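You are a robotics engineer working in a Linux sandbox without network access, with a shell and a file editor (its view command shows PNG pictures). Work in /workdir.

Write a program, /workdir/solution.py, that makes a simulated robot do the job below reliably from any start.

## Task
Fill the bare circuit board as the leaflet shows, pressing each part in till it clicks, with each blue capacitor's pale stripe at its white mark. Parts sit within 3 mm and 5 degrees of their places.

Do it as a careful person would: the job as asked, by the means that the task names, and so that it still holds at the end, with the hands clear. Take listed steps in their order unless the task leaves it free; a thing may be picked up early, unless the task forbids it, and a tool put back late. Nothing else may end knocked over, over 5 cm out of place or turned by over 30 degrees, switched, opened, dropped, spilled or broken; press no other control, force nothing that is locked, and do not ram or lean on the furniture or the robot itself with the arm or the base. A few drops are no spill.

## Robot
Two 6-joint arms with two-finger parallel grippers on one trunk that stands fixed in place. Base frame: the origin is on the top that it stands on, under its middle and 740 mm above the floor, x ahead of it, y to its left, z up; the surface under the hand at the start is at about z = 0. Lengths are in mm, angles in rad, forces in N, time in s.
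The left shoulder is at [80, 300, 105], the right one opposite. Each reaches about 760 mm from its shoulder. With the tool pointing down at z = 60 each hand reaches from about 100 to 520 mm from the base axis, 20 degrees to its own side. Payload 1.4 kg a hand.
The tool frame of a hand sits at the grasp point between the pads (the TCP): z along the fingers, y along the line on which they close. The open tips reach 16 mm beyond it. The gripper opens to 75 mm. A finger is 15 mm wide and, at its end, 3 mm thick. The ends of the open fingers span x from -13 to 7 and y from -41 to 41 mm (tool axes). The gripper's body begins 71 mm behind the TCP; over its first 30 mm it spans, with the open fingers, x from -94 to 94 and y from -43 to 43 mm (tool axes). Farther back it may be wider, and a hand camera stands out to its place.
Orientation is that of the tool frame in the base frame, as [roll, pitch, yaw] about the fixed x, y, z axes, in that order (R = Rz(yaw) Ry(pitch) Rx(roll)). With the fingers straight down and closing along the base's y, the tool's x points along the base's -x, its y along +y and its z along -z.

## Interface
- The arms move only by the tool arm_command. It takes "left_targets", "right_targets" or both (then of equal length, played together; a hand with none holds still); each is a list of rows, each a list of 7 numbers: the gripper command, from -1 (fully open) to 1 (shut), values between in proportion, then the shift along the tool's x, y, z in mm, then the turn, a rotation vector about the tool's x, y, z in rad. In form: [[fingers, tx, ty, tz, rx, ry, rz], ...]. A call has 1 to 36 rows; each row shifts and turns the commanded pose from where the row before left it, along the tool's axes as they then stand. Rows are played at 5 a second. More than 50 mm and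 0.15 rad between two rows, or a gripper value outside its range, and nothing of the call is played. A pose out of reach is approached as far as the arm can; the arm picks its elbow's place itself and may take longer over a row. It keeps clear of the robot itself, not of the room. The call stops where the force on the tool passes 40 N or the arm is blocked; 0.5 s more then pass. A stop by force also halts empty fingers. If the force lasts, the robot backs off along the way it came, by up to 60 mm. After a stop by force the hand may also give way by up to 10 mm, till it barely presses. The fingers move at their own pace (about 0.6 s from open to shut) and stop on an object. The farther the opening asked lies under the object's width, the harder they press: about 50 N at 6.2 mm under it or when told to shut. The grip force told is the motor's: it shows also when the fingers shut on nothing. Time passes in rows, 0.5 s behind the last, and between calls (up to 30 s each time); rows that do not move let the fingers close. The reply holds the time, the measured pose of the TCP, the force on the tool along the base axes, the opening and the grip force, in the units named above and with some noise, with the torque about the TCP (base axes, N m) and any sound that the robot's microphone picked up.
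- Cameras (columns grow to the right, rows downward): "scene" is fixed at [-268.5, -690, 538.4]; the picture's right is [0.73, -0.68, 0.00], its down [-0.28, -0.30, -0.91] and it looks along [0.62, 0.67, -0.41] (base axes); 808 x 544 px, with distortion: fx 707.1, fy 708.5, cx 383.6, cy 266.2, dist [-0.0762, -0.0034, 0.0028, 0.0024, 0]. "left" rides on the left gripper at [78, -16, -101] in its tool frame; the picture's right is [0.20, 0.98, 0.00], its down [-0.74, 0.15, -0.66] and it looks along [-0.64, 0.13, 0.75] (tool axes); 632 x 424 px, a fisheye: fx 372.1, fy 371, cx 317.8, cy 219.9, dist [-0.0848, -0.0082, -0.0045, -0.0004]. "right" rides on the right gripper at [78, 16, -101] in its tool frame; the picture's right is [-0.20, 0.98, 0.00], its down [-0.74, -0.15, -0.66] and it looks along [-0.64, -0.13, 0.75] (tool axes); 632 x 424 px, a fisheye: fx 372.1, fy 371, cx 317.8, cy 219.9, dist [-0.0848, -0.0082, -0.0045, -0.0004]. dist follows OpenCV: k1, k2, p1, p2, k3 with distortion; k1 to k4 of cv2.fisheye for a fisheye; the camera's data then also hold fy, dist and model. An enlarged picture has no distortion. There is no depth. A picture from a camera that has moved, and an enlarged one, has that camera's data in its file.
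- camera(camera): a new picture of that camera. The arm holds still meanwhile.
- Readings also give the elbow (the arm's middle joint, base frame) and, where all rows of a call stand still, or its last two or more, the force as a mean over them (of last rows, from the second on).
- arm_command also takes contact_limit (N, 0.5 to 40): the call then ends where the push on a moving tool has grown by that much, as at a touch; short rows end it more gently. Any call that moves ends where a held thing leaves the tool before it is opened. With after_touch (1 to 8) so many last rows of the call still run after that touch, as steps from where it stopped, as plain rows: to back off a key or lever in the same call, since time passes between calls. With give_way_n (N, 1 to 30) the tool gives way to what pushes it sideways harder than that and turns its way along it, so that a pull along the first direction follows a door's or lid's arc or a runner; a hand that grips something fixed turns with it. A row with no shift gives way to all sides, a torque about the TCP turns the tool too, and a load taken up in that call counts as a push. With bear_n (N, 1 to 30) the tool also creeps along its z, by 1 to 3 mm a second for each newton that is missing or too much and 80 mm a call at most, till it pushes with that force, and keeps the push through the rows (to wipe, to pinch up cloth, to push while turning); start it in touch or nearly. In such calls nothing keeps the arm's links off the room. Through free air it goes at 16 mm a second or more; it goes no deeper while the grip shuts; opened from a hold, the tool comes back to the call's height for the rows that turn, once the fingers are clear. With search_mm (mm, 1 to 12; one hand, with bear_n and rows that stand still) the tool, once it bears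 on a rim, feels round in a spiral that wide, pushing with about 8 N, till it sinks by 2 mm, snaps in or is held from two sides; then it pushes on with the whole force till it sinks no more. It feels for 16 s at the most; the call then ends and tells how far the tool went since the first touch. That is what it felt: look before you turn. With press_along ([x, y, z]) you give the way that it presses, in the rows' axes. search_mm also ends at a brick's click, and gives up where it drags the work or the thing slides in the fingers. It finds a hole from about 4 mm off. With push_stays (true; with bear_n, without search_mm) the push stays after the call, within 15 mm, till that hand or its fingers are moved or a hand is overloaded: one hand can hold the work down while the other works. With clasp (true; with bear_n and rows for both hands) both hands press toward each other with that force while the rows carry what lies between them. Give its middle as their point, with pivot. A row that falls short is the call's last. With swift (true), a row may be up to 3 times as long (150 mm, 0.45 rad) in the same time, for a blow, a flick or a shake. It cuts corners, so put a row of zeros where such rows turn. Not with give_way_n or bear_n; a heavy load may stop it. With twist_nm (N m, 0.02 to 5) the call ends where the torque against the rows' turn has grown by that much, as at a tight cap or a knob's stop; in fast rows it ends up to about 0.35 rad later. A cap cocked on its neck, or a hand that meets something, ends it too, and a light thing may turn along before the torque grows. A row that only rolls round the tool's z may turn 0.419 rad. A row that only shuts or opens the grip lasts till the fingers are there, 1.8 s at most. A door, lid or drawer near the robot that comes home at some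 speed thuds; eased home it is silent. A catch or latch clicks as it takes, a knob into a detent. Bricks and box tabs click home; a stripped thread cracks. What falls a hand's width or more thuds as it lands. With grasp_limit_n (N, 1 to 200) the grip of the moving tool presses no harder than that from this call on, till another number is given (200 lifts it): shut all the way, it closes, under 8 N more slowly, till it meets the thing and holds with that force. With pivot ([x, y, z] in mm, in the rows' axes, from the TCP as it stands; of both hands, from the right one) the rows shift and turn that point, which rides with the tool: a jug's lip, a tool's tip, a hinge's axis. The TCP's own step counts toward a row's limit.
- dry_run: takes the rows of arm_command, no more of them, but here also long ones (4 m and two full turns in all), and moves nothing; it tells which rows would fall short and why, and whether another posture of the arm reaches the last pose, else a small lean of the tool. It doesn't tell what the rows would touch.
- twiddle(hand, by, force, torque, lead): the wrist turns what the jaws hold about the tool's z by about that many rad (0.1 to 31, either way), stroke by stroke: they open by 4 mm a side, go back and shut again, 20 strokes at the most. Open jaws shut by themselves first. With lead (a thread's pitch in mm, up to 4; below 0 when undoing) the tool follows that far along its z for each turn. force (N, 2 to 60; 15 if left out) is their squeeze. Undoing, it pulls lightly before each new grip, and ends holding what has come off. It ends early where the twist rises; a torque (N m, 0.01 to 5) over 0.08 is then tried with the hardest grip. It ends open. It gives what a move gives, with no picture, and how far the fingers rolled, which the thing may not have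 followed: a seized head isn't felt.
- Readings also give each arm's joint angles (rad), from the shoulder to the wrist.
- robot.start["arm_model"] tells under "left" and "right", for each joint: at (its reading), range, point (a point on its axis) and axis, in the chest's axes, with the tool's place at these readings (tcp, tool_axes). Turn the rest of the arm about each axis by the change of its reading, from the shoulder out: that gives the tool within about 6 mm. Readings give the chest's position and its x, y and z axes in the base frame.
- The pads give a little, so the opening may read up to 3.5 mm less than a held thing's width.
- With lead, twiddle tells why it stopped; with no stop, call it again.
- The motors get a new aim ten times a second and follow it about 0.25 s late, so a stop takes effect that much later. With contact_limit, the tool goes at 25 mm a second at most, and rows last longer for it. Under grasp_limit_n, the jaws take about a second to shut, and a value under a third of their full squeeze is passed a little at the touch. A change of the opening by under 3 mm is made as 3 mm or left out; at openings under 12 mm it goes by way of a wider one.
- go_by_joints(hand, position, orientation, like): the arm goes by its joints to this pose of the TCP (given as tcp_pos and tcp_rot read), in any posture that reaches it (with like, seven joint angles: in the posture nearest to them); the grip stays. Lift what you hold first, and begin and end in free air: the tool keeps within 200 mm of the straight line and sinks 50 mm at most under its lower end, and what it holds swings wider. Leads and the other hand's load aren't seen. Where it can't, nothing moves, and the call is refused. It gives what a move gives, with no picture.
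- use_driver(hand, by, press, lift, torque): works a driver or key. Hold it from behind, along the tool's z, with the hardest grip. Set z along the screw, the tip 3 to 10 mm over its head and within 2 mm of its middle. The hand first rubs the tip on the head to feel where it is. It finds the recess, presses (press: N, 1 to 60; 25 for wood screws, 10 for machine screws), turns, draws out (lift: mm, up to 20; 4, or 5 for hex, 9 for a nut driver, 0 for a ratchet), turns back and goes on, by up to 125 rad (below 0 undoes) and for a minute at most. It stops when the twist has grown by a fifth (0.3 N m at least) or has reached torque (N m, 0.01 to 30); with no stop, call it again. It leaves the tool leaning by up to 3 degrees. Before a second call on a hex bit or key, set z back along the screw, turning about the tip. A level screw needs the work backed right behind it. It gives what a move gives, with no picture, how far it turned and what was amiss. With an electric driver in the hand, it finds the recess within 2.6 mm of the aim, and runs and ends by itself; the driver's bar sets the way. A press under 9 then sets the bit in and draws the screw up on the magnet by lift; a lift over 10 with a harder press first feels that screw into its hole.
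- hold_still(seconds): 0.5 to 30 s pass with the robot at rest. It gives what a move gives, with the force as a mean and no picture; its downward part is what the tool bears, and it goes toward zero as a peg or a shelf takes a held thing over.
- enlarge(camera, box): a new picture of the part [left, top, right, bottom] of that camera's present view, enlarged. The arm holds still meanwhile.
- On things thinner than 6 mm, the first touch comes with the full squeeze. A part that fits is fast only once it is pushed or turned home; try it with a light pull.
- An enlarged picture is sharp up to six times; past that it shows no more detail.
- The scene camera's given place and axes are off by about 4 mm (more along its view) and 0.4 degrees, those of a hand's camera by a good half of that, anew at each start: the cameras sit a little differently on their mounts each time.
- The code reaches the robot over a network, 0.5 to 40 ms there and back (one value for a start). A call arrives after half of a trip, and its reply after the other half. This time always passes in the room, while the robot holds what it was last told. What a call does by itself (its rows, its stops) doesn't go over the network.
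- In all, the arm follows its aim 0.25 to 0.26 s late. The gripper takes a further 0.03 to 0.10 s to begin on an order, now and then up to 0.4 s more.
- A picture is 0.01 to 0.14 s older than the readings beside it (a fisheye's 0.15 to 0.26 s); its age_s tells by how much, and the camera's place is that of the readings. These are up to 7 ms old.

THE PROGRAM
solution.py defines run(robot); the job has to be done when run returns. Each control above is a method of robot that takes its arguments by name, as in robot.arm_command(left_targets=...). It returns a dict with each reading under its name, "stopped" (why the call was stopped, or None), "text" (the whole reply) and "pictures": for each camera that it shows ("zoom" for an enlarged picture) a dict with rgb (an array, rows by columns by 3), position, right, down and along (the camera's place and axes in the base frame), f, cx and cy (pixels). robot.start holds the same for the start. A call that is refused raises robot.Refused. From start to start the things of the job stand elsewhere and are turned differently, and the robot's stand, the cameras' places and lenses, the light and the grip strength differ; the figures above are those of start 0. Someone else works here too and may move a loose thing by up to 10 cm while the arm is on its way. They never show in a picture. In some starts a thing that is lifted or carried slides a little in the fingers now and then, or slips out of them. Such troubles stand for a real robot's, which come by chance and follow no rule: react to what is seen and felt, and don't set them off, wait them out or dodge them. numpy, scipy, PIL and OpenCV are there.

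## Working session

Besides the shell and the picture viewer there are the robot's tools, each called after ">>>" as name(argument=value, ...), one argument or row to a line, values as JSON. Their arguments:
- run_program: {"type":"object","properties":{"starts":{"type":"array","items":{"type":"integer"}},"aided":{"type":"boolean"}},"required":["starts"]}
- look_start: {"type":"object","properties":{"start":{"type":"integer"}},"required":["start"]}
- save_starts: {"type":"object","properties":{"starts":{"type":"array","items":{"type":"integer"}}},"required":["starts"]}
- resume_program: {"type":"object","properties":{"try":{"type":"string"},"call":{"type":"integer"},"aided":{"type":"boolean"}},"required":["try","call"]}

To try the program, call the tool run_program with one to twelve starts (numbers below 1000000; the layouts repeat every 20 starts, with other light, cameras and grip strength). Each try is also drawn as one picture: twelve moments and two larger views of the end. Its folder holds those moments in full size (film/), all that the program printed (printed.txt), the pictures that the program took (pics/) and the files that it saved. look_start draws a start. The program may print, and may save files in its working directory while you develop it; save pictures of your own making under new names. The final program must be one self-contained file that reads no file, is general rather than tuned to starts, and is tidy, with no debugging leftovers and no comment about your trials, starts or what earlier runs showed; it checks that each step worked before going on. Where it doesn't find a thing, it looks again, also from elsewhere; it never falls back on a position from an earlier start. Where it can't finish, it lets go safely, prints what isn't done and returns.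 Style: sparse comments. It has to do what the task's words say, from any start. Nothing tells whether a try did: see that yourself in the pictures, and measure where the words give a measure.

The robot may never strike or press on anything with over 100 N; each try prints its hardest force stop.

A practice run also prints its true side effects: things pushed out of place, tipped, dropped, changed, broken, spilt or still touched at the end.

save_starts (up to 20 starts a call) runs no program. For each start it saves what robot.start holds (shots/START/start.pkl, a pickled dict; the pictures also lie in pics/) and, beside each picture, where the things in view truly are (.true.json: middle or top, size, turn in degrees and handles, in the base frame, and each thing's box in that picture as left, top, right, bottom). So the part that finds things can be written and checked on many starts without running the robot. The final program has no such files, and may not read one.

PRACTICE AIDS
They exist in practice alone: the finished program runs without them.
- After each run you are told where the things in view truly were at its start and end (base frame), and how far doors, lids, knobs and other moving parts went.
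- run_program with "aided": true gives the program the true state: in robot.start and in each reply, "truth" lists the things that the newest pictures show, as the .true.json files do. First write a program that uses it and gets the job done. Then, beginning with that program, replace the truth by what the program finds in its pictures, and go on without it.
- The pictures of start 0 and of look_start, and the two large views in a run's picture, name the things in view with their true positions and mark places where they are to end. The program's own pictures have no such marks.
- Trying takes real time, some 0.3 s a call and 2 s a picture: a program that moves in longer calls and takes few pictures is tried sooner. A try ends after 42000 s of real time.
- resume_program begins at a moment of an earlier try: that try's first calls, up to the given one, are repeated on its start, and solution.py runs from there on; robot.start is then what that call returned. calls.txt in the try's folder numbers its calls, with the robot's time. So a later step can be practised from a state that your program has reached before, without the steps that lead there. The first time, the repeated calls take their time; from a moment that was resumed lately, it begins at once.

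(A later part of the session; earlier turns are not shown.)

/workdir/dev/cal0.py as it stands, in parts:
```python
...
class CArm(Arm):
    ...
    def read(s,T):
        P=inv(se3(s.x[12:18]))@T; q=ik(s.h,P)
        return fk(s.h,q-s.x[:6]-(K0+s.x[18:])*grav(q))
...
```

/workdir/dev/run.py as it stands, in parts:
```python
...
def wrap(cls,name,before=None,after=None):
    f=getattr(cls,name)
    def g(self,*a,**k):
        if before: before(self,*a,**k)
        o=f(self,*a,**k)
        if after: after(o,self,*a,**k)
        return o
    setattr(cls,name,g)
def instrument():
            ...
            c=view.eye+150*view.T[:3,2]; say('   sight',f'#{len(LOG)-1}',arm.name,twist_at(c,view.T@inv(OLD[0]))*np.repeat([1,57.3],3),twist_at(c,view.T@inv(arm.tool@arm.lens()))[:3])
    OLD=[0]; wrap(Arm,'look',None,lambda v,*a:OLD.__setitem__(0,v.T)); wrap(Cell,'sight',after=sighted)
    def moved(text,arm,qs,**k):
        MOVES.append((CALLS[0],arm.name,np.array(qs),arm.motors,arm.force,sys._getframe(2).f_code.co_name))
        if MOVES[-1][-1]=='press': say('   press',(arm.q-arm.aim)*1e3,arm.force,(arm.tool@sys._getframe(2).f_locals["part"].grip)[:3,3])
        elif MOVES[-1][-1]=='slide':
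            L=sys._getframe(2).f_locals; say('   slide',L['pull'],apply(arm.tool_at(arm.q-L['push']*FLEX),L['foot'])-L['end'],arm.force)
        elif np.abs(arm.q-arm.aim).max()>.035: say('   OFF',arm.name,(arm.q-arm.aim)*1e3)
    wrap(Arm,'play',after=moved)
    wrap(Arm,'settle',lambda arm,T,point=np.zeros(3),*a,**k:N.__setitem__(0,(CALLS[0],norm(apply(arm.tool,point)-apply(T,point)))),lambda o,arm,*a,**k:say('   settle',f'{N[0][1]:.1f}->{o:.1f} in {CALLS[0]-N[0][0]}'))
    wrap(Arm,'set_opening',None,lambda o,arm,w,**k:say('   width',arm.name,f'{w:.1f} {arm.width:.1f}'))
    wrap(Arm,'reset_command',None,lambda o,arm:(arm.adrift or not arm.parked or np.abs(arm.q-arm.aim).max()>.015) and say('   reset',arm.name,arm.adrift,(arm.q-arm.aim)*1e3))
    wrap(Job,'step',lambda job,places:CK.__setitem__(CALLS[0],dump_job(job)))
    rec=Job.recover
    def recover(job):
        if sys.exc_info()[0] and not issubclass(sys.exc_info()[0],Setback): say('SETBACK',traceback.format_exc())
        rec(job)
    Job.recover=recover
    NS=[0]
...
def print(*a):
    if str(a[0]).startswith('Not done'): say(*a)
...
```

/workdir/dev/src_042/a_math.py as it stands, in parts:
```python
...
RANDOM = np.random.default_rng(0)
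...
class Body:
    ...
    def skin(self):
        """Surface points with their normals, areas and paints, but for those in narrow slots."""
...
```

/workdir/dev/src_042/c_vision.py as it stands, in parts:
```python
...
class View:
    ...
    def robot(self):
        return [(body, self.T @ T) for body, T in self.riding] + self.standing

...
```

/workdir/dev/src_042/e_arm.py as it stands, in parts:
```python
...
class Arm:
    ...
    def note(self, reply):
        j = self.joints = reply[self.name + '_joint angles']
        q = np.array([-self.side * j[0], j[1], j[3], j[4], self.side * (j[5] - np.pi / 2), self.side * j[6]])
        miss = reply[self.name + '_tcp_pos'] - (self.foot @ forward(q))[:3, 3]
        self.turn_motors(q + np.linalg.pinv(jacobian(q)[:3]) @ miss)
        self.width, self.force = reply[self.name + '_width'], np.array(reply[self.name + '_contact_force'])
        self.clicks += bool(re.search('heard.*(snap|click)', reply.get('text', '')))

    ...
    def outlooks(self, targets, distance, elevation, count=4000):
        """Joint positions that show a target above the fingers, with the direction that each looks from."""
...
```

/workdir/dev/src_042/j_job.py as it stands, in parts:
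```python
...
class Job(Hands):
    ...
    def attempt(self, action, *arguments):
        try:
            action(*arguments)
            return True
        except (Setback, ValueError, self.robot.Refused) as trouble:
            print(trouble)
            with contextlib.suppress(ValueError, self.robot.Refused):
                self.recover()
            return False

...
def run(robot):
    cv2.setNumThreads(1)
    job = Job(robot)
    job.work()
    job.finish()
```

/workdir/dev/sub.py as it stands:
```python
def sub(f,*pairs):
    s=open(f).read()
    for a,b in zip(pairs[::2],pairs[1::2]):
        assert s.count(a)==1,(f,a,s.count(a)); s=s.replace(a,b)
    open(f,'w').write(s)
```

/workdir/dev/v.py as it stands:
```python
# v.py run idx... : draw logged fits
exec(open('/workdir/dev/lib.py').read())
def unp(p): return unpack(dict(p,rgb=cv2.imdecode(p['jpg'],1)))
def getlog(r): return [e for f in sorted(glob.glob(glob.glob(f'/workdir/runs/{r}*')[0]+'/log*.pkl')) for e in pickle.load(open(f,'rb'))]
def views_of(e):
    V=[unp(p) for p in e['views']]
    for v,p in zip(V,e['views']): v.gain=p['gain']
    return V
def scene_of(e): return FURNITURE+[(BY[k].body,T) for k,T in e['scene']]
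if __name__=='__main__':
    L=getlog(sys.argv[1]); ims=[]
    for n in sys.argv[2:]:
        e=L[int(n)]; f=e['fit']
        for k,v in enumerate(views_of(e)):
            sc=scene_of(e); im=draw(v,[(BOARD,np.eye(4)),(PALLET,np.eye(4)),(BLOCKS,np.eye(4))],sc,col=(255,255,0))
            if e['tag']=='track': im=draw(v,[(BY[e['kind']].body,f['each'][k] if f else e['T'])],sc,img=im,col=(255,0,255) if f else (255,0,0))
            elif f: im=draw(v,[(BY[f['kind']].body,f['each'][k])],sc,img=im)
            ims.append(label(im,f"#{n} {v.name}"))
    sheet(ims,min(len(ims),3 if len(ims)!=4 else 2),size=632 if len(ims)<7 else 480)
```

```bash
cd /workdir && cat src/g_cell.py src/h_plan.py; head -30 src/a_math.py
```

```text
# ---------------------------------------------------------------- finding the parts

SEARCH_AREA = grid(np.arange(-290., 251, 20), np.arange(-420., 421, 20), [12.])
GOOD_FIT = .5


class Part:
    def __init__(self, kind, T):
        self.kind, self.T = kind, T
        self.grip = self.hold = self.place = self.fast = None

    @property
    def middle(self):
        return apply(self.T, self.kind.middle)


class Cell:
    """What is known of the work place, and the looking that it comes from."""

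    def __init__(self, robot):
        self.robot = robot
        self.arms = [Arm(robot, name) for name in SIDE]
        self.arms[0].other, self.arms[1].other = self.arms[::-1]
        self.loose, self.seated, self.mishaps, self.unseen = [], [], [], []
        self.surveyed = False

    def things(self, without=None):
        return FURNITURE + [(part.kind.body, part.T) for part in self.loose + self.seated if part is not without]

    def fixed(self, arm):
        return [(ROOM, arm.stand @ inv(arm.foot))]

    def obstacles(self, arm, without=None):
        unseen = [] if self.surveyed else [(Body([box(1400, 1400, (0, 75), 'other')]), np.eye(4))]
        return self.things(without) + self.fixed(arm) + unseen + arm.other.bodies() + arm.other.carried()

    def park(self, arm):
        if not arm.parked:
            arm.travel(arm.home, self.obstacles(arm))

    def visit(self, arm, choices, margin=25.):
        """Go to the first of these joint positions that has room and a free way; returns its index."""
        scene = self.obstacles(arm)
        for at in range(0, min(len(choices), 400), 20):
            for index in at + np.flatnonzero(arm.gap(choices[at:at + 20], scene, margin) >= margin)[:2]:
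                if path := arm.route(choices[index], scene):
                    arm.travel(choices[index], scene, path)
                    return index
        return None

    def anchor(self, view, unsure=False, furniture=LANDMARKS, least=.3):
        """Anchor a view on the furniture and the seated parts, if need be from farther off."""
        scene = self.things() + [item for arm in self.arms for item in arm.carried()]
        landmarks, reaches = furniture + [(part.kind.bulk, part.T) for part in self.seated], (4, 3, 3, 2, 1.2, .8, .6)
        agreed = None if unsure else anchor(view, scene, landmarks, reaches, least)
        return agreed or anchor(view, scene, landmarks, (5, 5) + reaches, .3 if unsure else .36, search=True)

    def sight(self, arm, point=None, radius=None, unsure=False):
        """Take a picture, anchor it on the furniture, and add it to the arm's calibration."""
        view = arm.look(point, radius)
        agreed = self.anchor(view, unsure)
        if agreed and agreed[1] > 150:
            arm.learn(view, agreed[0])
        return view

    def calibrate(self, arm):
        """Look at the board from different postures till the arm's errors are known."""
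        centre, views = BOARD_TOP * UP, []
        for attempt in range(24):
            found = len(arm.sightings)
            if found:
                qs, cameras = arm.outlooks(centre, (190, 310), (42, 85))
                slopes = arm.camera_slopes(qs[:250])[1] * np.repeat([1, 250], 3)[:, None]
                order = np.argsort(-np.einsum('nij,jk,nik->n', slopes, arm.doubt, slopes) * (1 if found > 1 else -1))
            else:
                qs, cameras = arm.outlooks(centre + RANDOM.normal(0, 15 * attempt, 3) * (1, 1, 0), (290, 340), (55, 85))
                order = np.argsort(arm.tool_at(qs)[:, X, 3] - arm.tool_at(qs)[:, Z, 3])
            if self.visit(arm, qs[order], 28 if found > 2 else 40) is None:
                continue
            views.append(arm.look())
            information = locate_board(views[-1], 40 if found > 1 else 200)
            if information is not None:
                arm.learn(views[-1], information)
            if len(arm.sightings) == 8:
                break
        else:
            raise Setback(f'the {arm.name} hand did not find the board')
        guesses, arm.sightings = [arm.tool_at(view.q) @ arm.lens() for view in views], []
        for view, guess in zip(views, guesses):
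            view.T = guess
            information = locate_board(view, 10)
            if information is not None:
                arm.learn(view, information)
        if not arm.other.sightings:
            arm.other.base = arm.stand @ inv(arm.foot) @ arm.other.foot
        return views

    def covered(self, arm, cameras, points):
        """Which of the points each camera pose shows well, clear of the hand's own fingers."""
        local = apply(inv(cameras), points)
        pixels = arm.wide.project_local(local)
        steep = (cameras[:, None, Z, 3] - points[:, Z]) > .6 * norm(local)
        fingertip = arm.wide.project_local(apply(inv(arm.lens()), TIP * UP))
        clear = pixels[..., 1] < fingertip[1] - 25 + .55 * np.maximum(np.abs(pixels[..., 0] - fingertip[0]) - 15 - 1.4 * arm.width, 0)
        return arm.wide.holds(pixels, 15) & clear & steep & (norm(local) < 380)

    def scan(self, arm, points, times=2):
        """Wide pictures that between them show the points so many times."""
        qs, cameras = arm.outlooks(points, (200, 320), (50, 88), 3000)
        keep = arm.gap(qs, self.obstacles(arm), 25) >= 25
        qs, shown = qs[keep], self.covered(arm, cameras[keep], points)
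        wanted, views = times * shown.any(0).astype(float), []
        while len(qs) and (shown @ wanted).max() > min(12, .1 * len(points)):
            order = np.argsort(-(shown @ wanted))
            index = self.visit(arm, qs[order])
            if index is None:
                break
            views.append(self.sight(arm))
            wanted = np.maximum(wanted - shown[order[index]], 0)
            keep = norm(arm.tool_at(qs)[:, :3, 3] - arm.tool[:3, 3]) > 40
            qs, shown = qs[keep], shown[keep]
        return views

    def close_up(self, arm, point, radius, before, without=None):
        """An enlarged picture of a place, from a direction unlike those of the views before."""
        qs, cameras = arm.outlooks(point, (175, 290), (38, 75), 6000)
        if not len(qs):
            return None
        offsets = cameras[:, :3, 3] - point
        alike = np.max([unit(offsets) @ unit(view.eye - point) for view in before] + [0 * qs[:, 0]], 0)
        order = np.argsort(3 * alike + .25 * np.abs(qs - arm.q).max(1) + norm(offsets) / 400)[:1500]
        order = order[arm.gap(qs[order], self.obstacles(arm), 20) >= 20]
        blockers = [(body, np.eye(4)) for body in (TENT, BOARD, FIXTURE)] + self.things(without)[len(FURNITURE):]
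        order = [i for i in order[:90] if in_sight(blockers, cameras[i, :3, 3], point[None], 12)[0]
                 and in_sight(arm.bodies(qs[i])[:2], cameras[i, :3, 3], point[None])[0]]
        if self.visit(arm, qs[order], 20) is None:
            return None
        return self.sight(arm, point, radius)

    def inspect(self, point, kinds, radius, without=None):
        """Look at a place from several sides; returns the best fit of these kinds and the views."""
        scene, views, fit = self.things(without), [], None
        arms = sorted(self.arms, key=lambda arm: abs(norm(arm.stand[:2, 3] - point[:2]) - 340) + 80 * arm.parked)
        for count in (3, 4, 5):
            while arms and len(views) < count:
                self.park(arms[0].other)
                view = self.close_up(arms[0], point, radius, views, without)
                if view is None:
                    arms.pop(0)
                else:
                    views.append(view)
            if len(views) < (count if fit else 1):
                break
            clues = [Clues(view, scene, point) for view in views]
            fits = sorted((recognise(kind, clues, scene, point) for kind in kinds), key=lambda fit: -fit.merit)
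            fit, *others = [fit for fit in fits if fit.quality > max(other.quality for other in fits) - .45]
            fit.lead = min([fit.lead] + [fit.merit - other.merit for other in others])
            if fit.quality < GOOD_FIT - .2 or fit.quality > GOOD_FIT + .1 and fit.lead > 30:
                break
            point, arms = apply(fit.T, fit.kind.middle), arms[::-1]
        return fit, views

    def missing(self):
        found = [part.kind for part in self.loose + self.seated + [arm.load for arm in self.arms if arm.load]]
        return [kind for kind in KINDS for _ in range(sum(k is kind for k, _, _ in LEAFLET) - found.count(kind))]

    def within_reach(self, points):
        x, y, _ = apply(self.arms[0].foot @ inv(self.arms[0].stand), points).T
        return (x > 108) & (np.abs(y) < 560)

    def search(self, views, area):
        """Inspect what these views show and the scene doesn't explain, the clearest first, till no part is missing."""
        tried = []
        for least in (.4, .22):
            if not self.missing():
                break
            found = [item for item in strangers(views, self.things(), area) if item[0] > least and self.within_reach(item[1])][:40]
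            if least > .3:
                found.sort(key=lambda item: (item[1][Y] > -40, SIGNS.index(item[2]), -item[0]))
            for _, point, (_, kinds, radius) in found:
                known = self.things()[len(FURNITURE):]
                if (set(kinds) & set(self.missing()) and clearance(known, point[None]) > 3
                        and not any(set(kinds) <= set(same) and norm(point - place) < 20 for place, same in tried)
                        and len(tried) < 6):
                    fit, _ = self.inspect(point, kinds, 2.2 * radius + 26)
                    if fit and fit.quality > GOOD_FIT + .2 * (fit.lead < 15):
                        self.loose.append(Part(fit.kind, resting(fit.kind, fit.T, self.things())))
                    else:
                        tried.append((point, kinds))

    def survey(self):
        views = []
        for arm in self.arms:
            own = self.calibrate(arm)
            own += self.scan(arm, SEARCH_AREA[(SEARCH_AREA[:, Y] * arm.side > -30) & self.within_reach(SEARCH_AREA)])
            arm.gain[:] = white_balance(own, FURNITURE)
            self.park(arm)
            views += own
        self.search(views, SEARCH_AREA)
        self.surveyed = True


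# ---------------------------------------------------------------- planning

STIFFNESS = np.array([80, 80, 80, 10, 10, 10]) * 1e3
STAND_OFF = 32.
FUSE_AXIS = 42.


def seat(kind, x, y):
    return shift(x, y, FUSE_AXIS - kind.middle[Z] if kind is FUSE else BOARD_TOP)


def pressing(q, point, force=-UP):
    """What to add to the command for a point of the tool to push with this force."""
    return (apply(forward(q[..., None, :] + 1e-5 * np.eye(6)), point) - apply(forward(q), point)[..., None, :]) @ force / 1e-5 / STIFFNESS


class Leg:
    """Taking a part from where it is to a goal, in one hand or by way of both."""

    def __init__(self, cost, giver, first, goal, taker=None, second=None, meeting=None):
        self.cost, self.giver, self.first, self.goal = cost, giver, first, goal
        self.taker, self.second, self.meeting, self.place = taker, second, meeting, None


def cheapest(legs):
    return min(filter(None, legs), key=lambda leg: leg.cost, default=None)


class Planner(Cell):
    def finger_room(self, tools, openings, scene):
        """Room that the fingers have from the ground, and from other things."""
        points = np.concatenate([apply(tools @ shift(z=-back), finger_pairs(openings, count))
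                                 for back, count in ((0, None), (12, 30))], 1)
        return clearance(GROUND, points, 0, 4), clearance(scene[len(GROUND):], points, 0, 4)

    def elbow_room(self, arm, q):
        """Room that the arm has to spare from the trunk and from the other arm at rest."""
        points, radii = arm.hand_balls(30, 5)
        robot = self.fixed(arm) + arm.other.bodies(arm.other.home)[:1]
        return np.minimum(clearance(robot, apply(arm.tool_at(q), points), radii, 25), arm.berth(q, [arm.other.home]))

    def holds(self, arm, part, T, grips, seating=False, ease=0.):
        """Those of the grips that the arm can have on the part at this pose, the best first."""
        tools = T @ grips.G
        lean = np.arccos(np.clip(-tools[:, Z, Z], -1, 1))
        keep = (lean < .56 + .1 * ease) & (grips.askew < 2.2 + 2 * ease) & (np.abs(tools[:, Z, Y]) < .1) if seating else lean < 1.1
        grips, tools, lean = grips[keep], tools[keep], lean[keep]
        q = arm.joints_for(tools)
        off = arm.joints_for(shift(z=16) @ tools if seating else tools @ shift(z=-STAND_OFF))
        spare, stretch = np.minimum(slack(q), slack(off)), np.maximum(STRETCHED + .1 - np.minimum(q, off)[:, 2], 0)
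        if seating:
            spare = np.minimum(spare, slack(q + 30 * pressing(q, TIP * UP)) + .03)
        keep = np.flatnonzero(spare > .06 - .035 * ease)
        keep = keep[np.argsort((grips.cost + lean + stretch)[keep])[:2500 if seating or not ease else None]]
        if not len(keep):
            return grips[keep]
        grips, tools, lean, q, off, spare, stretch = (values[keep] for values in (grips, tools, lean, q, off, spare, stretch))
        scene = self.things(part)
        ground, room = self.finger_room(tools, grips.width + 5 - 2 * ease, scene)
        if seating:
            room = np.minimum(room, self.finger_room(tools, grips.width, scene)[1])
        body = np.minimum(clearance(scene, apply(tools, arm.palm_balls[:, :3]), arm.palm_balls[:, 3], 15),
                          arm.body_gap(q, scene + self.fixed(arm)))
        good = (ground > .9 - ease) & (room > 1 - ease) & (body > 6 - 3 * ease)
        extra = (.5 * np.maximum(3.5 - room, 0) + .3 * np.maximum(2 - ground, 0) + (15 - body) / 15
                 + (lean / (.3 if seating else .8)) ** 2 + 3 * np.maximum(.2 - spare, 0) + 8 * stretch ** 2)
        if good.any():
            apart = np.min([self.elbow_room(arm, q[good]), self.elbow_room(arm, off[good]), 2 * arm.body_gap(off[good], [])], 0)
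            extra[good] += np.where(apart > 14 - 10 * ease, (25 - apart) / 10, np.inf)
        shunned = 0
        for failed in (tool for who, tool in self.mishaps if who is arm):
            angle = angle_between(tools, failed)
            shunned += (norm(tools[:, :3, 3] - failed[:3, 3]) < 20) * (1.4 * (angle < .2) + .6 * (angle < .8))
        return grips.dearer(np.where(good & (shunned < 7), extra + shunned, np.inf))

    @functools.cache
    def postures(self, arm):
        """Joint positions with the tool in the open space between the arms."""
        places = apply(arm.stand @ inv(arm.foot), RANDOM.uniform((190, -150, 95), (400, 150, 270), (60000, 3)))
        q = arm.joints_for(pose(Rotation.random(len(places), RANDOM).as_matrix(), places))
        q = q[slack(q) > .1][:9000]
        q = q[arm.gap(q, FURNITURE + self.fixed(arm), 20) >= 20]
        return q, arm.tool_at(q)

    def meeting(self, part, giver, first, taker, second):
        """A cost and a pose of the part at which both arms can hold it and come and go."""
        q2, tools = self.postures(taker)
        poses = tools @ inv(second)
        q1 = giver.joints_for(poses @ first)
        keep = slack(q1) > .1
        q1, q2, poses = q1[keep], q2[keep], poses[keep]
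        backs = [arm.joints_for(poses @ G @ shift(z=-STAND_OFF - 8)) for arm, G in ((giver, first), (taker, second))]
        spare = np.min([slack(q) for q in (q1, q2, *backs)], 0)
        cost = 4 * np.maximum(.35 - spare, 0) + poses[:, Z, 3] / 250 + .3 * (np.abs(poses[:, :2, 3]) < (100, 130)).all(1)
        order = [i for i in np.argsort(cost) if spare[i] > .1][:24]
        if not order:
            return None
        scene = self.things(part) + self.fixed(giver)
        room = np.min([arm.gap(q[order], scene, 20, False) for arm, q in zip((giver, taker) * 2, (q1, q2, *backs))], 0)
        for i in np.array(order)[room >= 20][:8]:
            if all(arm.body_gap(q[None], arm.other.bodies(other), 20)[0] >= 20 and arm.berth(q, [other]) > 18
                   for arm, q, other in ((giver, q1[i], q2[i]), (taker, q2[i], q1[i]))):
                return cost[i], poses[i]
        return None

    def handover(self, part, giver, starts, taker, ends, bound, ease):
        """The best leg that passes the part from one arm to the other, if it costs less than the bound."""
        pairs = [(a.cost[0] + b.cost[0] + 1.5 * max(angle, 0), a, b, goal) for a in starts.by_way(30) for goal, grips in ends
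                 for b in grips.by_way(14) if (angle := a.G[0, :3, Z] @ b.G[0, :3, Z]) < .55]
        best = None
        for hope, a, b, goal in sorted(pairs, key=lambda pair: pair[0])[:60]:
            if hope + 1.2 > bound:
                break
            fixed, a, b = hope - a.cost[0] - b.cost[0], a[:: len(a) // 24 + 1], b[:10]
            meeting = self.meeting(part, giver, a.G[len(a) // 2], taker, b.G[0])
            if meeting is None or hope + meeting[0] > bound:
                continue
            room = hands_apart(giver, a, taker, b, 8)
            costs = np.where(room > max(1 - ease, .3), a.cost[:, None] + b.cost + .6 * np.maximum(3.2 - room, 0), np.inf) + fixed + .5
            i, j = np.unravel_index(costs.argmin(), costs.shape)
            meeting = costs[i, j] + meeting[0] < bound and self.meeting(part, giver, a.G[i], taker, b.G[j])
            if meeting:
                bound = costs[i, j] + meeting[0]
                best = Leg(bound, giver, a[i], goal, taker, b[j], meeting[1])
        return best

    def leg(self, part, starts, goals, ends, seating, ease=0., bound=14.):
        """The best leg from the holds at the start (by arm) to any of the goals, whose holds are in ends."""
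        legs = []
        for (arm, grips), goal in itertools.product(starts.items(), goals):
            both = self.holds(arm, part, goal, grips, seating, ease)
            if len(both):
                legs.append(Leg(both.cost[0], arm, both[0], goal))
        for arm, grips in starts.items():
            best = cheapest(legs)
            legs.append(self.handover(part, arm, grips, arm.other, ends(arm.other), best.cost if best else bound, ease))
        return cheapest(legs)

    def rests(self, part, count, steady=True):
        """Some poses of the part on free ground between the arms: steady ones, or as it hangs from a hand that points down."""
        kind, scene = part.kind, self.things(part)
        spots = apply(self.arms[0].stand @ inv(self.arms[0].foot), RANDOM.uniform((190, -200, 0), (380, 200, 0), (600, 3)))
        reach = kind.body.radius + 4
        edge = np.min([spots[:, X] + 190, 300 - np.abs(spots[:, Y])], 0)
        spots[:, Z] = np.where(edge > 0, PALLET_TOP, 0)
        room = np.minimum(clearance(scene[len(GROUND):], spots[:, None] + 6 * UP, reach, 25), 3 * (np.abs(edge) - reach + 4))
        spots = spots[np.argsort(-room + norm(spots[:, :2] - (-100, self.arms[0].stand[Y, 3] - 300)) / 15)[:min(40, (room > 0).sum())]]
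        tilt = np.pi / 2 + .125 * (kind is CHOKE)
        lying = ([turn(Y, a) for a in np.arange(24) * np.pi / 12] if kind is FUSE else
                 [turn(Y, tilt) @ turn(Z, a) for a in np.arange(24) * np.pi / 12] if kind is CAPACITOR else
                 [turn(Y, -tilt)] if kind is RECTIFIER else [turn(Y, tilt), turn(Y, -tilt)] + [np.eye(4)] * (kind is RELAY))
        corners, poses = kind.body.corners, []
        if not steady:
            lying = [FLIP @ turn(Y, lean) @ pose(part.grip[:3, :3]) for lean in (-.4, -.2, 0, .2, .4)]
            corners = np.r_[corners, apply(inv(part.grip), finger_pairs(part.hold.width[0]))]
        for spot in spots[RANDOM.integers(len(spots), size=count)] if len(spots) else []:
            T = turn(Z, RANDOM.uniform(0, 2 * np.pi)) @ lying[RANDOM.integers(len(lying))] @ pose(position=-kind.middle)
            poses.append(pose(position=spot - apply(T, corners)[:, Z].min() * UP) @ T)
        return poses

    def starts(self, part, ease=0.):
        holder = [arm for arm in self.arms if arm.load is part]
        options = ({holder[0]: part.hold} if holder else
                   {arm: self.holds(arm, part, part.T, grips_of(part.kind, ease > 0), False, ease) for arm in self.arms})
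        return {arm: grips for arm, grips in options.items() if len(grips)}

    def plan(self, parts, places, ease=0.):
        """The first leg of the best way for one of the parts into one of the places, and that part."""
        kind = parts[0].kind
        goals = [(seat(*place) @ S, place) for place in places for S in symmetries(kind)]
        poses = [goal for goal, _ in goals]

        @functools.cache
        def ends(arm):
            return [(goal, self.holds(arm, parts[0], goal, grips_of(kind), True, ease)) for goal in poses]

        starts, best, chosen = [self.starts(part, ease) for part in parts], None, None
        for part, holds in zip(parts, starts):
            leg = self.leg(part, holds, poses, ends, True, ease, best.cost if best else 14)
            if leg and leg is cheapest([best, leg]):
                best, chosen = leg, part
        if best:
            best.place = next(place for goal, place in goals if goal is best.goal)
        bound = best.cost - 3 if best else np.inf
        for attempt, (part, holds) in zip(range(24), itertools.cycle([pair for pair in zip(parts, starts) if pair[1]])):
            if bound < 5 + .25 * attempt:
                break
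            rests = self.rests(part, 40 if attempt % 3 < 2 else 1)
            first = self.leg(part, holds, rests, lambda arm: [(T, self.holds(arm, part, T, grips_of(kind))) for T in rests if len(rests) < 2], False, ease)
            if first:
                onward = {arm: self.holds(arm, part, first.goal, grips_of(kind)) for arm in self.arms}
                second = self.leg(part, onward, poses, ends, True, 0, min(bound - first.cost / 3, 14))
                if second and first.cost / 3 + second.cost < bound:
                    best, chosen, bound = first, part, first.cost / 3 + second.cost
        return best, chosen
"""Fill the circuit board: find each part, turn it upright between the two hands, and press it home.

The world frame is the board's: x away from the robot, y to its left, z up from the mat; lengths in mm.
"""
import contextlib
import functools
import itertools
import re

import cv2
import numpy as np
from scipy import ndimage
from scipy.optimize import least_squares
from scipy.spatial import ConvexHull
from scipy.spatial.transform import Rotation

X, Y, Z = range(3)
UP = np.array([0., 0., 1.])
RANDOM = np.random.default_rng(0)


# ---------------------------------------------------------------- poses

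def pose(rotation=np.eye(3), position=(0, 0, 0)):
    rotation, position = np.asarray(rotation, float), np.asarray(position, float)
    out = np.zeros(np.broadcast_shapes(rotation.shape[:-2], position.shape[:-1]) + (4, 4))
    out[..., :3, :3], out[..., :3, 3], out[..., 3, 3] = rotation, position, 1
    return out
```

```bash
cd /workdir && grep -n "paints" src/*.py dev/*.py | cut -c1-170; grep -n "least_squares" dev/lib.py dev/run.py dev/v.py dev/why.py dev/sum.py; grep -n "\.force" dev/*.py | cut -c1-80
```

```text
src/a_math.py:166:        """Surface points with their normals, areas and paints, but for those in narrow slots."""
src/a_math.py:176:            paints = np.array([faces[i][2] for i in which], object)
src/a_math.py:178:                self.repaint(points, paints)
src/a_math.py:180:            self._skin = points[keep], normals[keep], ends[-1] / len(k), paints[keep]
src/b_world.py:21:        self.paints = sorted(set(self.body.skin[3]) - {'other', 'grey', 'print'})
src/b_world.py:25:    def repaint(points, paints):
src/b_world.py:26:        paints[(points[:, Z] > size[Z] - .5) & (np.abs(points[:, :2]) < panel).all(1)] = panel_paint
src/b_world.py:36:def paint_capacitor(points, paints):
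src/b_world.py:39:    paints[(np.abs(around) > 180 - np.degrees(STRIPE)) & (z > .3)] = 'stripe'
src/b_world.py:40:    paints[(np.abs(around + 72) < 45) & (np.abs(z - 30) < 6)] = 'print'
src/b_world.py:41:    paints[(np.hypot(x, y) < 11.5) & (z > 49)] = 'grey'
src/d_parts.py:77:        points, normals, area, paints = kind.body.skin
src/d_parts.py:82:        weight = np.maximum(facing, 0) * shown * (area * thin) * (paints[::thin] != 'other')
src/d_parts.py:83:        return (weight * self.levels[level][0][cells, [PAINTS.index(p) for p in paints[::thin]]]).sum(1), weight.sum(1)
src/d_parts.py:260:# The paints that give a thing away, the kinds that it may then be, and its rough radius.
src/d_parts.py:275:        for k, (paints, _, radius) in enumerate(SIGNS):
src/d_parts.py:282:            total[k, near] += weight * sample(np.float32(np.maximum(np.max([odds[p] for p in paints], 0), 0)), cells)[0]
dev/recrate.py:4:src=open('/workdir/src/d_parts.py').read(); s=src[src.index('def recognise'):src.index('# The paints that give')]
dev/run.py:81:        MOVES.append((CALLS[0],arm.name,np.array(qs),arm.motors,ar
dev/run.py:82:        if MOVES[-1][-1]=='press': say('   press',(arm.q-arm.aim)*
dev/run.py:84:            L=sys._getframe(2).f_locals; say('   slide',L['pull'],
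dev/x1.py:22:        r=last['r']; builtins.print(F,M,arm.force.round(1),np.array
```

```bash
cd /workdir && python - <<'E'
exec(open('dev/sub.py').read())
sub('src/a_math.py',"from scipy.optimize import least_squares\n","")
sub('src/b_world.py',"        self.paints = sorted(set(self.body.skin[3]) - {'other', 'grey', 'print'})\n","")
sub('src/e_arm.py',"self.width, self.force = reply[self.name + '_width'], np.array(reply[self.name + '_contact_force'])","self.width = reply[self.name + '_width']")
sub('src/g_cell.py',"qs, cameras = arm.outlooks(centre, (190","qs, _ = arm.outlooks(centre, (190","qs, cameras = arm.outlooks(centre + RANDOM","qs, _ = arm.outlooks(centre + RANDOM")
sub('src/j_job.py',"""        try:
            action(*arguments)
            return True
        except (Setback, ValueError, self.robot.Refused) as trouble:
            print(trouble)
            with contextlib.suppress(ValueError, self.robot.Refused):""","""        troubles = Setback, ValueError, IndexError, cv2.error, self.robot.Refused
        try:
            action(*arguments)
            return True
        except troubles as trouble:
            print(trouble)
            with contextlib.suppress(*troubles):""")
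sub('dev/run.py',"    wrap(Arm,'play',after=moved)\n","    wrap(Arm,'play',after=moved)\n    wrap(Arm,'note',None,lambda o,arm,r:setattr(arm,'force',np.array(r[arm.name+'_contact_force'])))\n")
E
dev/mk.sh 0 && python -c "import solution" && rm -rf dev/src_043 && cp -r src dev/src_043 && rm -f runs/03[0-7]_*/log*.pkl runs/02*/log*.pkl; du -sh runs
```

```text
6.4G	runs
```

>>> run_program(
  starts=[200,208,212,214,215,216,217,218,219,202],
  aided=true,
)

```text
start 200: the simulator could not run this start; take another

start 208: the simulator could not run this start; take another

start 212: the program ran to its end; ended at 2231 s after 1161 calls; force stops 0; side effects: none; picture: runs/043_start212/film.png
truly, at the start (base frame, mm): cartridge fuse middle [233.0, -206.0, 20.0], turned 87.0 degrees; white header middle [286.0, -34.0, 20.0], turned -106.0 degrees; red header middle [203.0, -259.0, 6.0], turned 154.0 degrees; film capacitor middle [366.0, 224.0, 21.0], turned -7.0 degrees; film capacitor middle [346.0, -301.0, 21.0], turned -107.0 degrees; power relay middle [265.0, 133.0, 28.0], turned 145.0 degrees; cement resistor middle [216.0, -117.0, 20.0], turned 158.0 degrees; cement resistor middle [544.0, 161.0, 20.0], turned 150.0 degrees; finned rectifier middle [521.0, -228.0, 23.0], turned 48.0 degrees; ring choke middle [271.0, -89.0, 25.0], turned 6.0 degrees; electrolytic capacitor middle [567.0, 251.0, 31.0], turned 9.0 degrees; electrolytic capacitor middle [472.0, 110.0, 30.0], turned -129.0 degrees; electrolytic capacitor middle [443.0, -205.0, 31.0], turned 141.0 degrees; electrolytic capacitor middle [442.0, -266.0, 31.0], turned 117.0 degrees; bare board middle [403.0, -20.0, 38.0], turned -90.0 degrees; board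 kit pallet middle [493.0, -20.0, 20.0], turned -90.0 degrees
truly, at the end (base frame, mm): cartridge fuse middle [357.0, -33.0, 42.0], turned 90.0 degrees; white header middle [357.0, 58.0, 37.0], turned -90.0 degrees; red header middle [357.0, -104.0, 37.0], turned -90.0 degrees; film capacitor middle [399.0, -39.0, 41.0], turned -90.0 degrees; film capacitor middle [399.0, 2.0, 41.0], turned -90.0 degrees; power relay middle [399.0, 48.0, 41.0], turned -90.0 degrees; cement resistor middle [357.0, 29.0, 43.0], turned 90.0 degrees; cement resistor middle [357.0, 5.0, 43.0], turned 90.0 degrees; finned rectifier middle [358.0, -76.0, 47.0], turned -90.0 degrees; ring choke middle [399.0, -84.0, 49.0], turned 90.0 degrees; electrolytic capacitor middle [444.0, -84.0, 56.0], turned -90.0 degrees; electrolytic capacitor middle [443.0, -42.0, 56.0], turned -90.0 degrees; electrolytic capacitor middle [443.0, 43.0, 56.0], turned -90.0 degrees; electrolytic capacitor middle [444.0, 1.0, 56.0], turned -90.0 degrees; bare board middle [403.0, -20.0, 38.0], turned -90.0 degrees; board kit pallet middle [493.0, -20.0, 20.0], turned -90.0 degrees
14 seated 1161 calls 319 s cpu

start 214: the simulator could not run this start; take another

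start 215: the simulator could not run this start; take another

start 216: the simulator could not run this start; take another

start 217: the simulator could not run this start; take another

start 218: the simulator could not run this start; take another

start 219: the program ran to its end; ended at 2581 s after 1268 calls; force stops 0; side effects: none; picture: runs/043_start219/film.png
truly, at the start (base frame, mm): cartridge fuse middle [325.0, -292.0, 20.0], turned -94.0 degrees; white header middle [357.0, -176.0, 20.0], turned -97.0 degrees; red header middle [392.0, 107.0, 20.0], turned -142.0 degrees; film capacitor middle [388.0, 246.0, 21.0], turned 84.0 degrees; film capacitor middle [393.0, -255.0, 30.0], turned -90.0 degrees; power relay middle [239.0, 251.0, 28.0], turned 74.0 degrees; cement resistor middle [325.0, 108.0, 20.0], turned 141.0 degrees; cement resistor middle [415.0, 275.0, 20.0], turned 93.0 degrees; finned rectifier middle [528.0, -63.0, 23.0], turned -109.0 degrees; ring choke middle [570.0, -286.0, 25.0], turned -98.0 degrees; electrolytic capacitor middle [532.0, 145.0, 31.0], turned -101.0 degrees; electrolytic capacitor middle [527.0, 89.0, 31.0], turned -116.0 degrees; electrolytic capacitor middle [455.0, -222.0, 31.0], turned 95.0 degrees; electrolytic capacitor middle [440.0, -309.0, 31.0], turned 15.0 degrees; bare board middle [403.0, -20.0, 38.0], turned -90.0 degrees; board kit pallet middle [493.0, -20.0, 20.0], turned -90.0 degrees
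truly, at the end (base frame, mm): cartridge fuse middle [357.0, -32.0, 42.0], turned 90.0 degrees; white header middle [357.0, 58.0, 37.0], turned -90.0 degrees; red header middle [357.0, -104.0, 37.0], turned 90.0 degrees; film capacitor middle [399.0, 2.0, 41.0], turned 90.0 degrees; film capacitor middle [399.0, -38.0, 41.0], turned -90.0 degrees; power relay middle [399.0, 48.0, 41.0], turned -90.0 degrees; cement resistor middle [357.0, 30.0, 43.0], turned -90.0 degrees; cement resistor middle [357.0, 6.0, 44.0], turned 90.0 degrees; finned rectifier middle [359.0, -76.0, 47.0], turned -90.0 degrees; ring choke middle [399.0, -84.0, 49.0], turned 90.0 degrees; electrolytic capacitor middle [444.0, -83.0, 56.0], turned -90.0 degrees; electrolytic capacitor middle [444.0, -41.0, 56.0], turned -90.0 degrees; electrolytic capacitor middle [444.0, 43.0, 56.0], turned -90.0 degrees; electrolytic capacitor middle [444.0, 1.0, 56.0], turned -90.0 degrees; bare board middle [403.0, -20.0, 38.0], turned -90.0 degrees; board kit pallet middle [494.0, -20.0, 20.0], turned -90.0 degrees
14 seated 1268 calls 337 s cpu

start 202: the program ran to its end; ended at 2532 s after 1189 calls; force stops 0; side effects: none; picture: runs/043_start202/film.png
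truly, at the start (base frame, mm): cartridge fuse middle [414.0, -446.0, 5.0], turned -150.0 degrees; white header middle [468.0, 193.0, 10.0], turned 174.0 degrees; red header middle [573.0, -393.0, 20.0], turned 179.0 degrees; film capacitor middle [345.0, 124.0, 21.0], turned 127.0 degrees; film capacitor middle [323.0, -331.0, 21.0], turned 12.0 degrees; power relay middle [279.0, 5.0, 28.0], turned -65.0 degrees; cement resistor middle [535.0, 33.0, 20.0], turned 84.0 degrees; finned rectifier middle [244.0, -268.0, 23.0], turned 142.0 degrees; ring choke middle [301.0, -170.0, 25.0], turned 50.0 degrees; electrolytic capacitor middle [436.0, 142.0, 31.0], turned 72.0 degrees; electrolytic capacitor middle [505.0, 76.0, 31.0], turned 106.0 degrees; electrolytic capacitor middle [537.0, -281.0, 31.0], turned 20.0 degrees; electrolytic capacitor middle [488.0, -398.0, 31.0], turned 5.0 degrees; bare board middle [403.0, -120.0, 38.0], turned -90.0 degrees; board kit pallet middle [493.0, -120.0, 20.0], turned -90.0 degrees; leaflet middle [664.0, -120.0, 148.0], turned -90.0 degrees
truly, at the end (base frame, mm): cartridge fuse middle [357.0, -132.0, 42.0], turned -90.0 degrees; white header middle [357.0, -42.0, 37.0], turned 90.0 degrees; red header middle [357.0, -204.0, 37.0], turned -90.0 degrees; film capacitor middle [399.0, -98.0, 41.0], turned -90.0 degrees; film capacitor middle [399.0, -138.0, 41.0], turned -90.0 degrees; power relay middle [399.0, -52.0, 41.0], turned -90.0 degrees; cement resistor middle [357.0, -94.0, 43.0], turned 90.0 degrees; cement resistor middle [357.0, -70.0, 43.0], turned -90.0 degrees; finned rectifier middle [358.0, -176.0, 47.0], turned -90.0 degrees; ring choke middle [399.0, -184.0, 49.0], turned -90.0 degrees; electrolytic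 capacitor middle [443.0, -99.0, 56.0], turned -90.0 degrees; electrolytic capacitor middle [443.0, -141.0, 56.0], turned -90.0 degrees; electrolytic capacitor middle [443.0, -183.0, 56.0], turned -90.0 degrees; electrolytic capacitor middle [443.0, -57.0, 56.0], turned -90.0 degrees; bare board middle [403.0, -120.0, 38.0], turned -90.0 degrees; board kit pallet middle [493.0, -120.0, 20.0], turned -90.0 degrees
14 seated 1189 calls 488 s cpu
```

```bash
cd /workdir; uptime; free -m; ls -d runs/043*; for d in runs/043*; do echo $d $(ls $d | tr '\n' ' ' | cut -c1-120); tail -1 $d/trace.txt 2>/dev/null | cut -c1-120; done; ps aux | grep python | head; dmesg 2>/dev/null | tail -5
```

```text
 02:09:26 up  4:55,  0 users,  load average: 0.52, 0.43, 1.26
               total        used        free      shared  buff/cache   available
Mem:            3984         382        2895          13         943        3602
Swap:              0           0           0
runs/043_start200
runs/043_start202
runs/043_start208
runs/043_start212
runs/043_start214
runs/043_start215
runs/043_start216
runs/043_start217
runs/043_start218
runs/043_start219
runs/043_start200 pics printed.txt solution.py trace.txt
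97  inspect #0 [120. -94.  31.] capacitor q0.95 lead210 n3
runs/043_start202 calls.txt ck00.pkl ck01.pkl ck02.pkl film film.png log00.pkl log01.pkl log02.pkl log03.pkl log04.pkl log05.pkl log06.pkl
1186    width right 36.0 36.0
runs/043_start208 pics printed.txt solution.py trace.txt
94  inspect #0 [ 105. -196.   31.] capacitor q1.04 lead342 n3
runs/043_start212 calls.txt ck00.pkl ck01.pkl ck02.pkl film film.png log00.pkl log01.pkl log02.pkl log03.pkl log04.pkl log05.pkl log06.pkl
1158    width right 36.8 37.1
runs/043_start214 pics printed.txt solution.py trace.txt
100  inspect #1 [  84. -358.   16.] capacitor q0.98 lead299 n3
runs/043_start215 pics printed.txt solution.py trace.txt
2    ! right None ["right joints allow a turn about the tool's z of: [2.094, -2.094]"]
runs/043_start216 pics printed.txt solution.py trace.txt
94  inspect #0 [  30. -181.   31.] capacitor q0.95 lead199 n3
runs/043_start217 pics printed.txt solution.py trace.txt
2    ! right None ["right joints allow a turn about the tool's z of: [2.094, -2.094]"]
runs/043_start218 pics printed.txt solution.py trace.txt
2    ! right None ["right joints allow a turn about the tool's z of: [2.094, -2.094]"]
runs/043_start219 calls.txt ck00.pkl ck01.pkl ck02.pkl film film.png log00.pkl log01.pkl log02.pkl log03.pkl log04.pkl log05.pkl log06.pkl
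1265    width right 36.0 36.0
agent    25141  0.0  0.0   4320  2688 ?        S    02:09   0:00 grep python
```

```bash
cd /workdir && python dev/sum.py 043 2>&1 | cut -c1-330
```

```text
043_start200

043_start202
  179 fuse: pick inse.. snap3
  211 red header: NOPLAN pick put_ pick put_ pick put_ pick hand inse..s. snap5
  331 white header: pick hand inse..s. snap3
  389 film capacitor: pick hand inse..p4.7 snap5
  442 film capacitor: pick hand inse.s.s.^^s.s. snap4
  559 relay: pick inse..p4.4 snap5
  598 resistor: pick [605 the right arm cannot go that way] find2 pick [637 the right hand did not get hold of the resistor] find2 pick hand inse..s.p4.5 snap4
  711 resistor: NOPLAN pick hand [728 the resistor has shifted in the fingers] hand [733 the right arm has no free way] hand [736 the right arm has no free way] set_ put_ pick hand inse..p4.6 snap4
  800 rectifier: pick put_ pick hand inse..s. snap4
  885 choke: pick hand inse..s. snap4
  944 capacitor: pick hand inse.p4.4 snap4
  992 capacitor: pick hand inse.s.s. snap4
  1065 capacitor: pick hand inse..p4.2 snap4
  1111 capacitor: pick put_ pick hand inse..p4.3 snap4
043_start208

043_start212
  177 fuse: pick inse... snap3
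  216 red header: NOPLAN pick [230 the right hand did not get hold of the red header] find2 NOPLAN NOPLAN pick hand inse..s. snap3
  298 white header: pick hand inse..s. snap3
  357 film capacitor: pick hand inse..s.s.^^s.p5.3s. snap8
  483 film capacitor: pick hand inse..p4.4 snap4
  535 relay: pick inse..p4.1 snap5
  567 resistor: pick NOPLAN put_ pick hand inse..s.p4.3 snap4
  647 resistor: pick hand inse.p5.7 [693 the resistor has shifted in the fingers] inse.^.p4.1 [719 the left arm has no free way] snap4
   [723 the left arm has no free way] pick hand inse.s. snap4
  783 choke: pick hand inse.. snap3
  829 capacitor: pick hand inse.^.s.s.^^..s. snap4
  936 capacitor: pick hand inse.s.s.^^. snap4
  1028 capacitor: pick hand inse.s.s.p4.2 snap4
  1105 capacitor: pick hand inse..p4.3 snap4
043_start214

043_start215

043_start216

043_start217

043_start218

043_start219
  191 fuse: pick inse..... snap6
  237 red header: pick hand inse..s. snap3
  294 white header: pick hand inse..s. snap4
  349 film capacitor: pick inse... [400 the film capacitor has shifted in the fingers] hand hand [425 the film capacitor has shifted in the fingers] hand inse..p3.7 snap4
  467 film capacitor: NOPLAN pick hand inse.s.s.^^s.s.s.^^s. snap3
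  649 relay: pick inse..p4.2 snap5
  683 resistor: pick hand inse..p4.6 snap5
  736 resistor: pick hand inse..p3.1 snap3
  786 rectifier: pick [807 the left hand did not get hold of the rectifier] find2 pick hand inse.. snap4
  876 choke: pick put_ pick hand inse.. snap4
  944 capacitor: pick hand inse..p3.9 snap4
  993 capacitor: pick [1004 the left arm stopped: stopped in row 6 (left hand): the held thing lef] find2 pick hand inse.. snap4
  1062 capacitor: pick hand inse.s. snap4
   find pick [1179 the capacitor is not where it was] find2 pick hand [1211 the capacitor has shifted in the fingers] hand inse.s.s.. snap5
```

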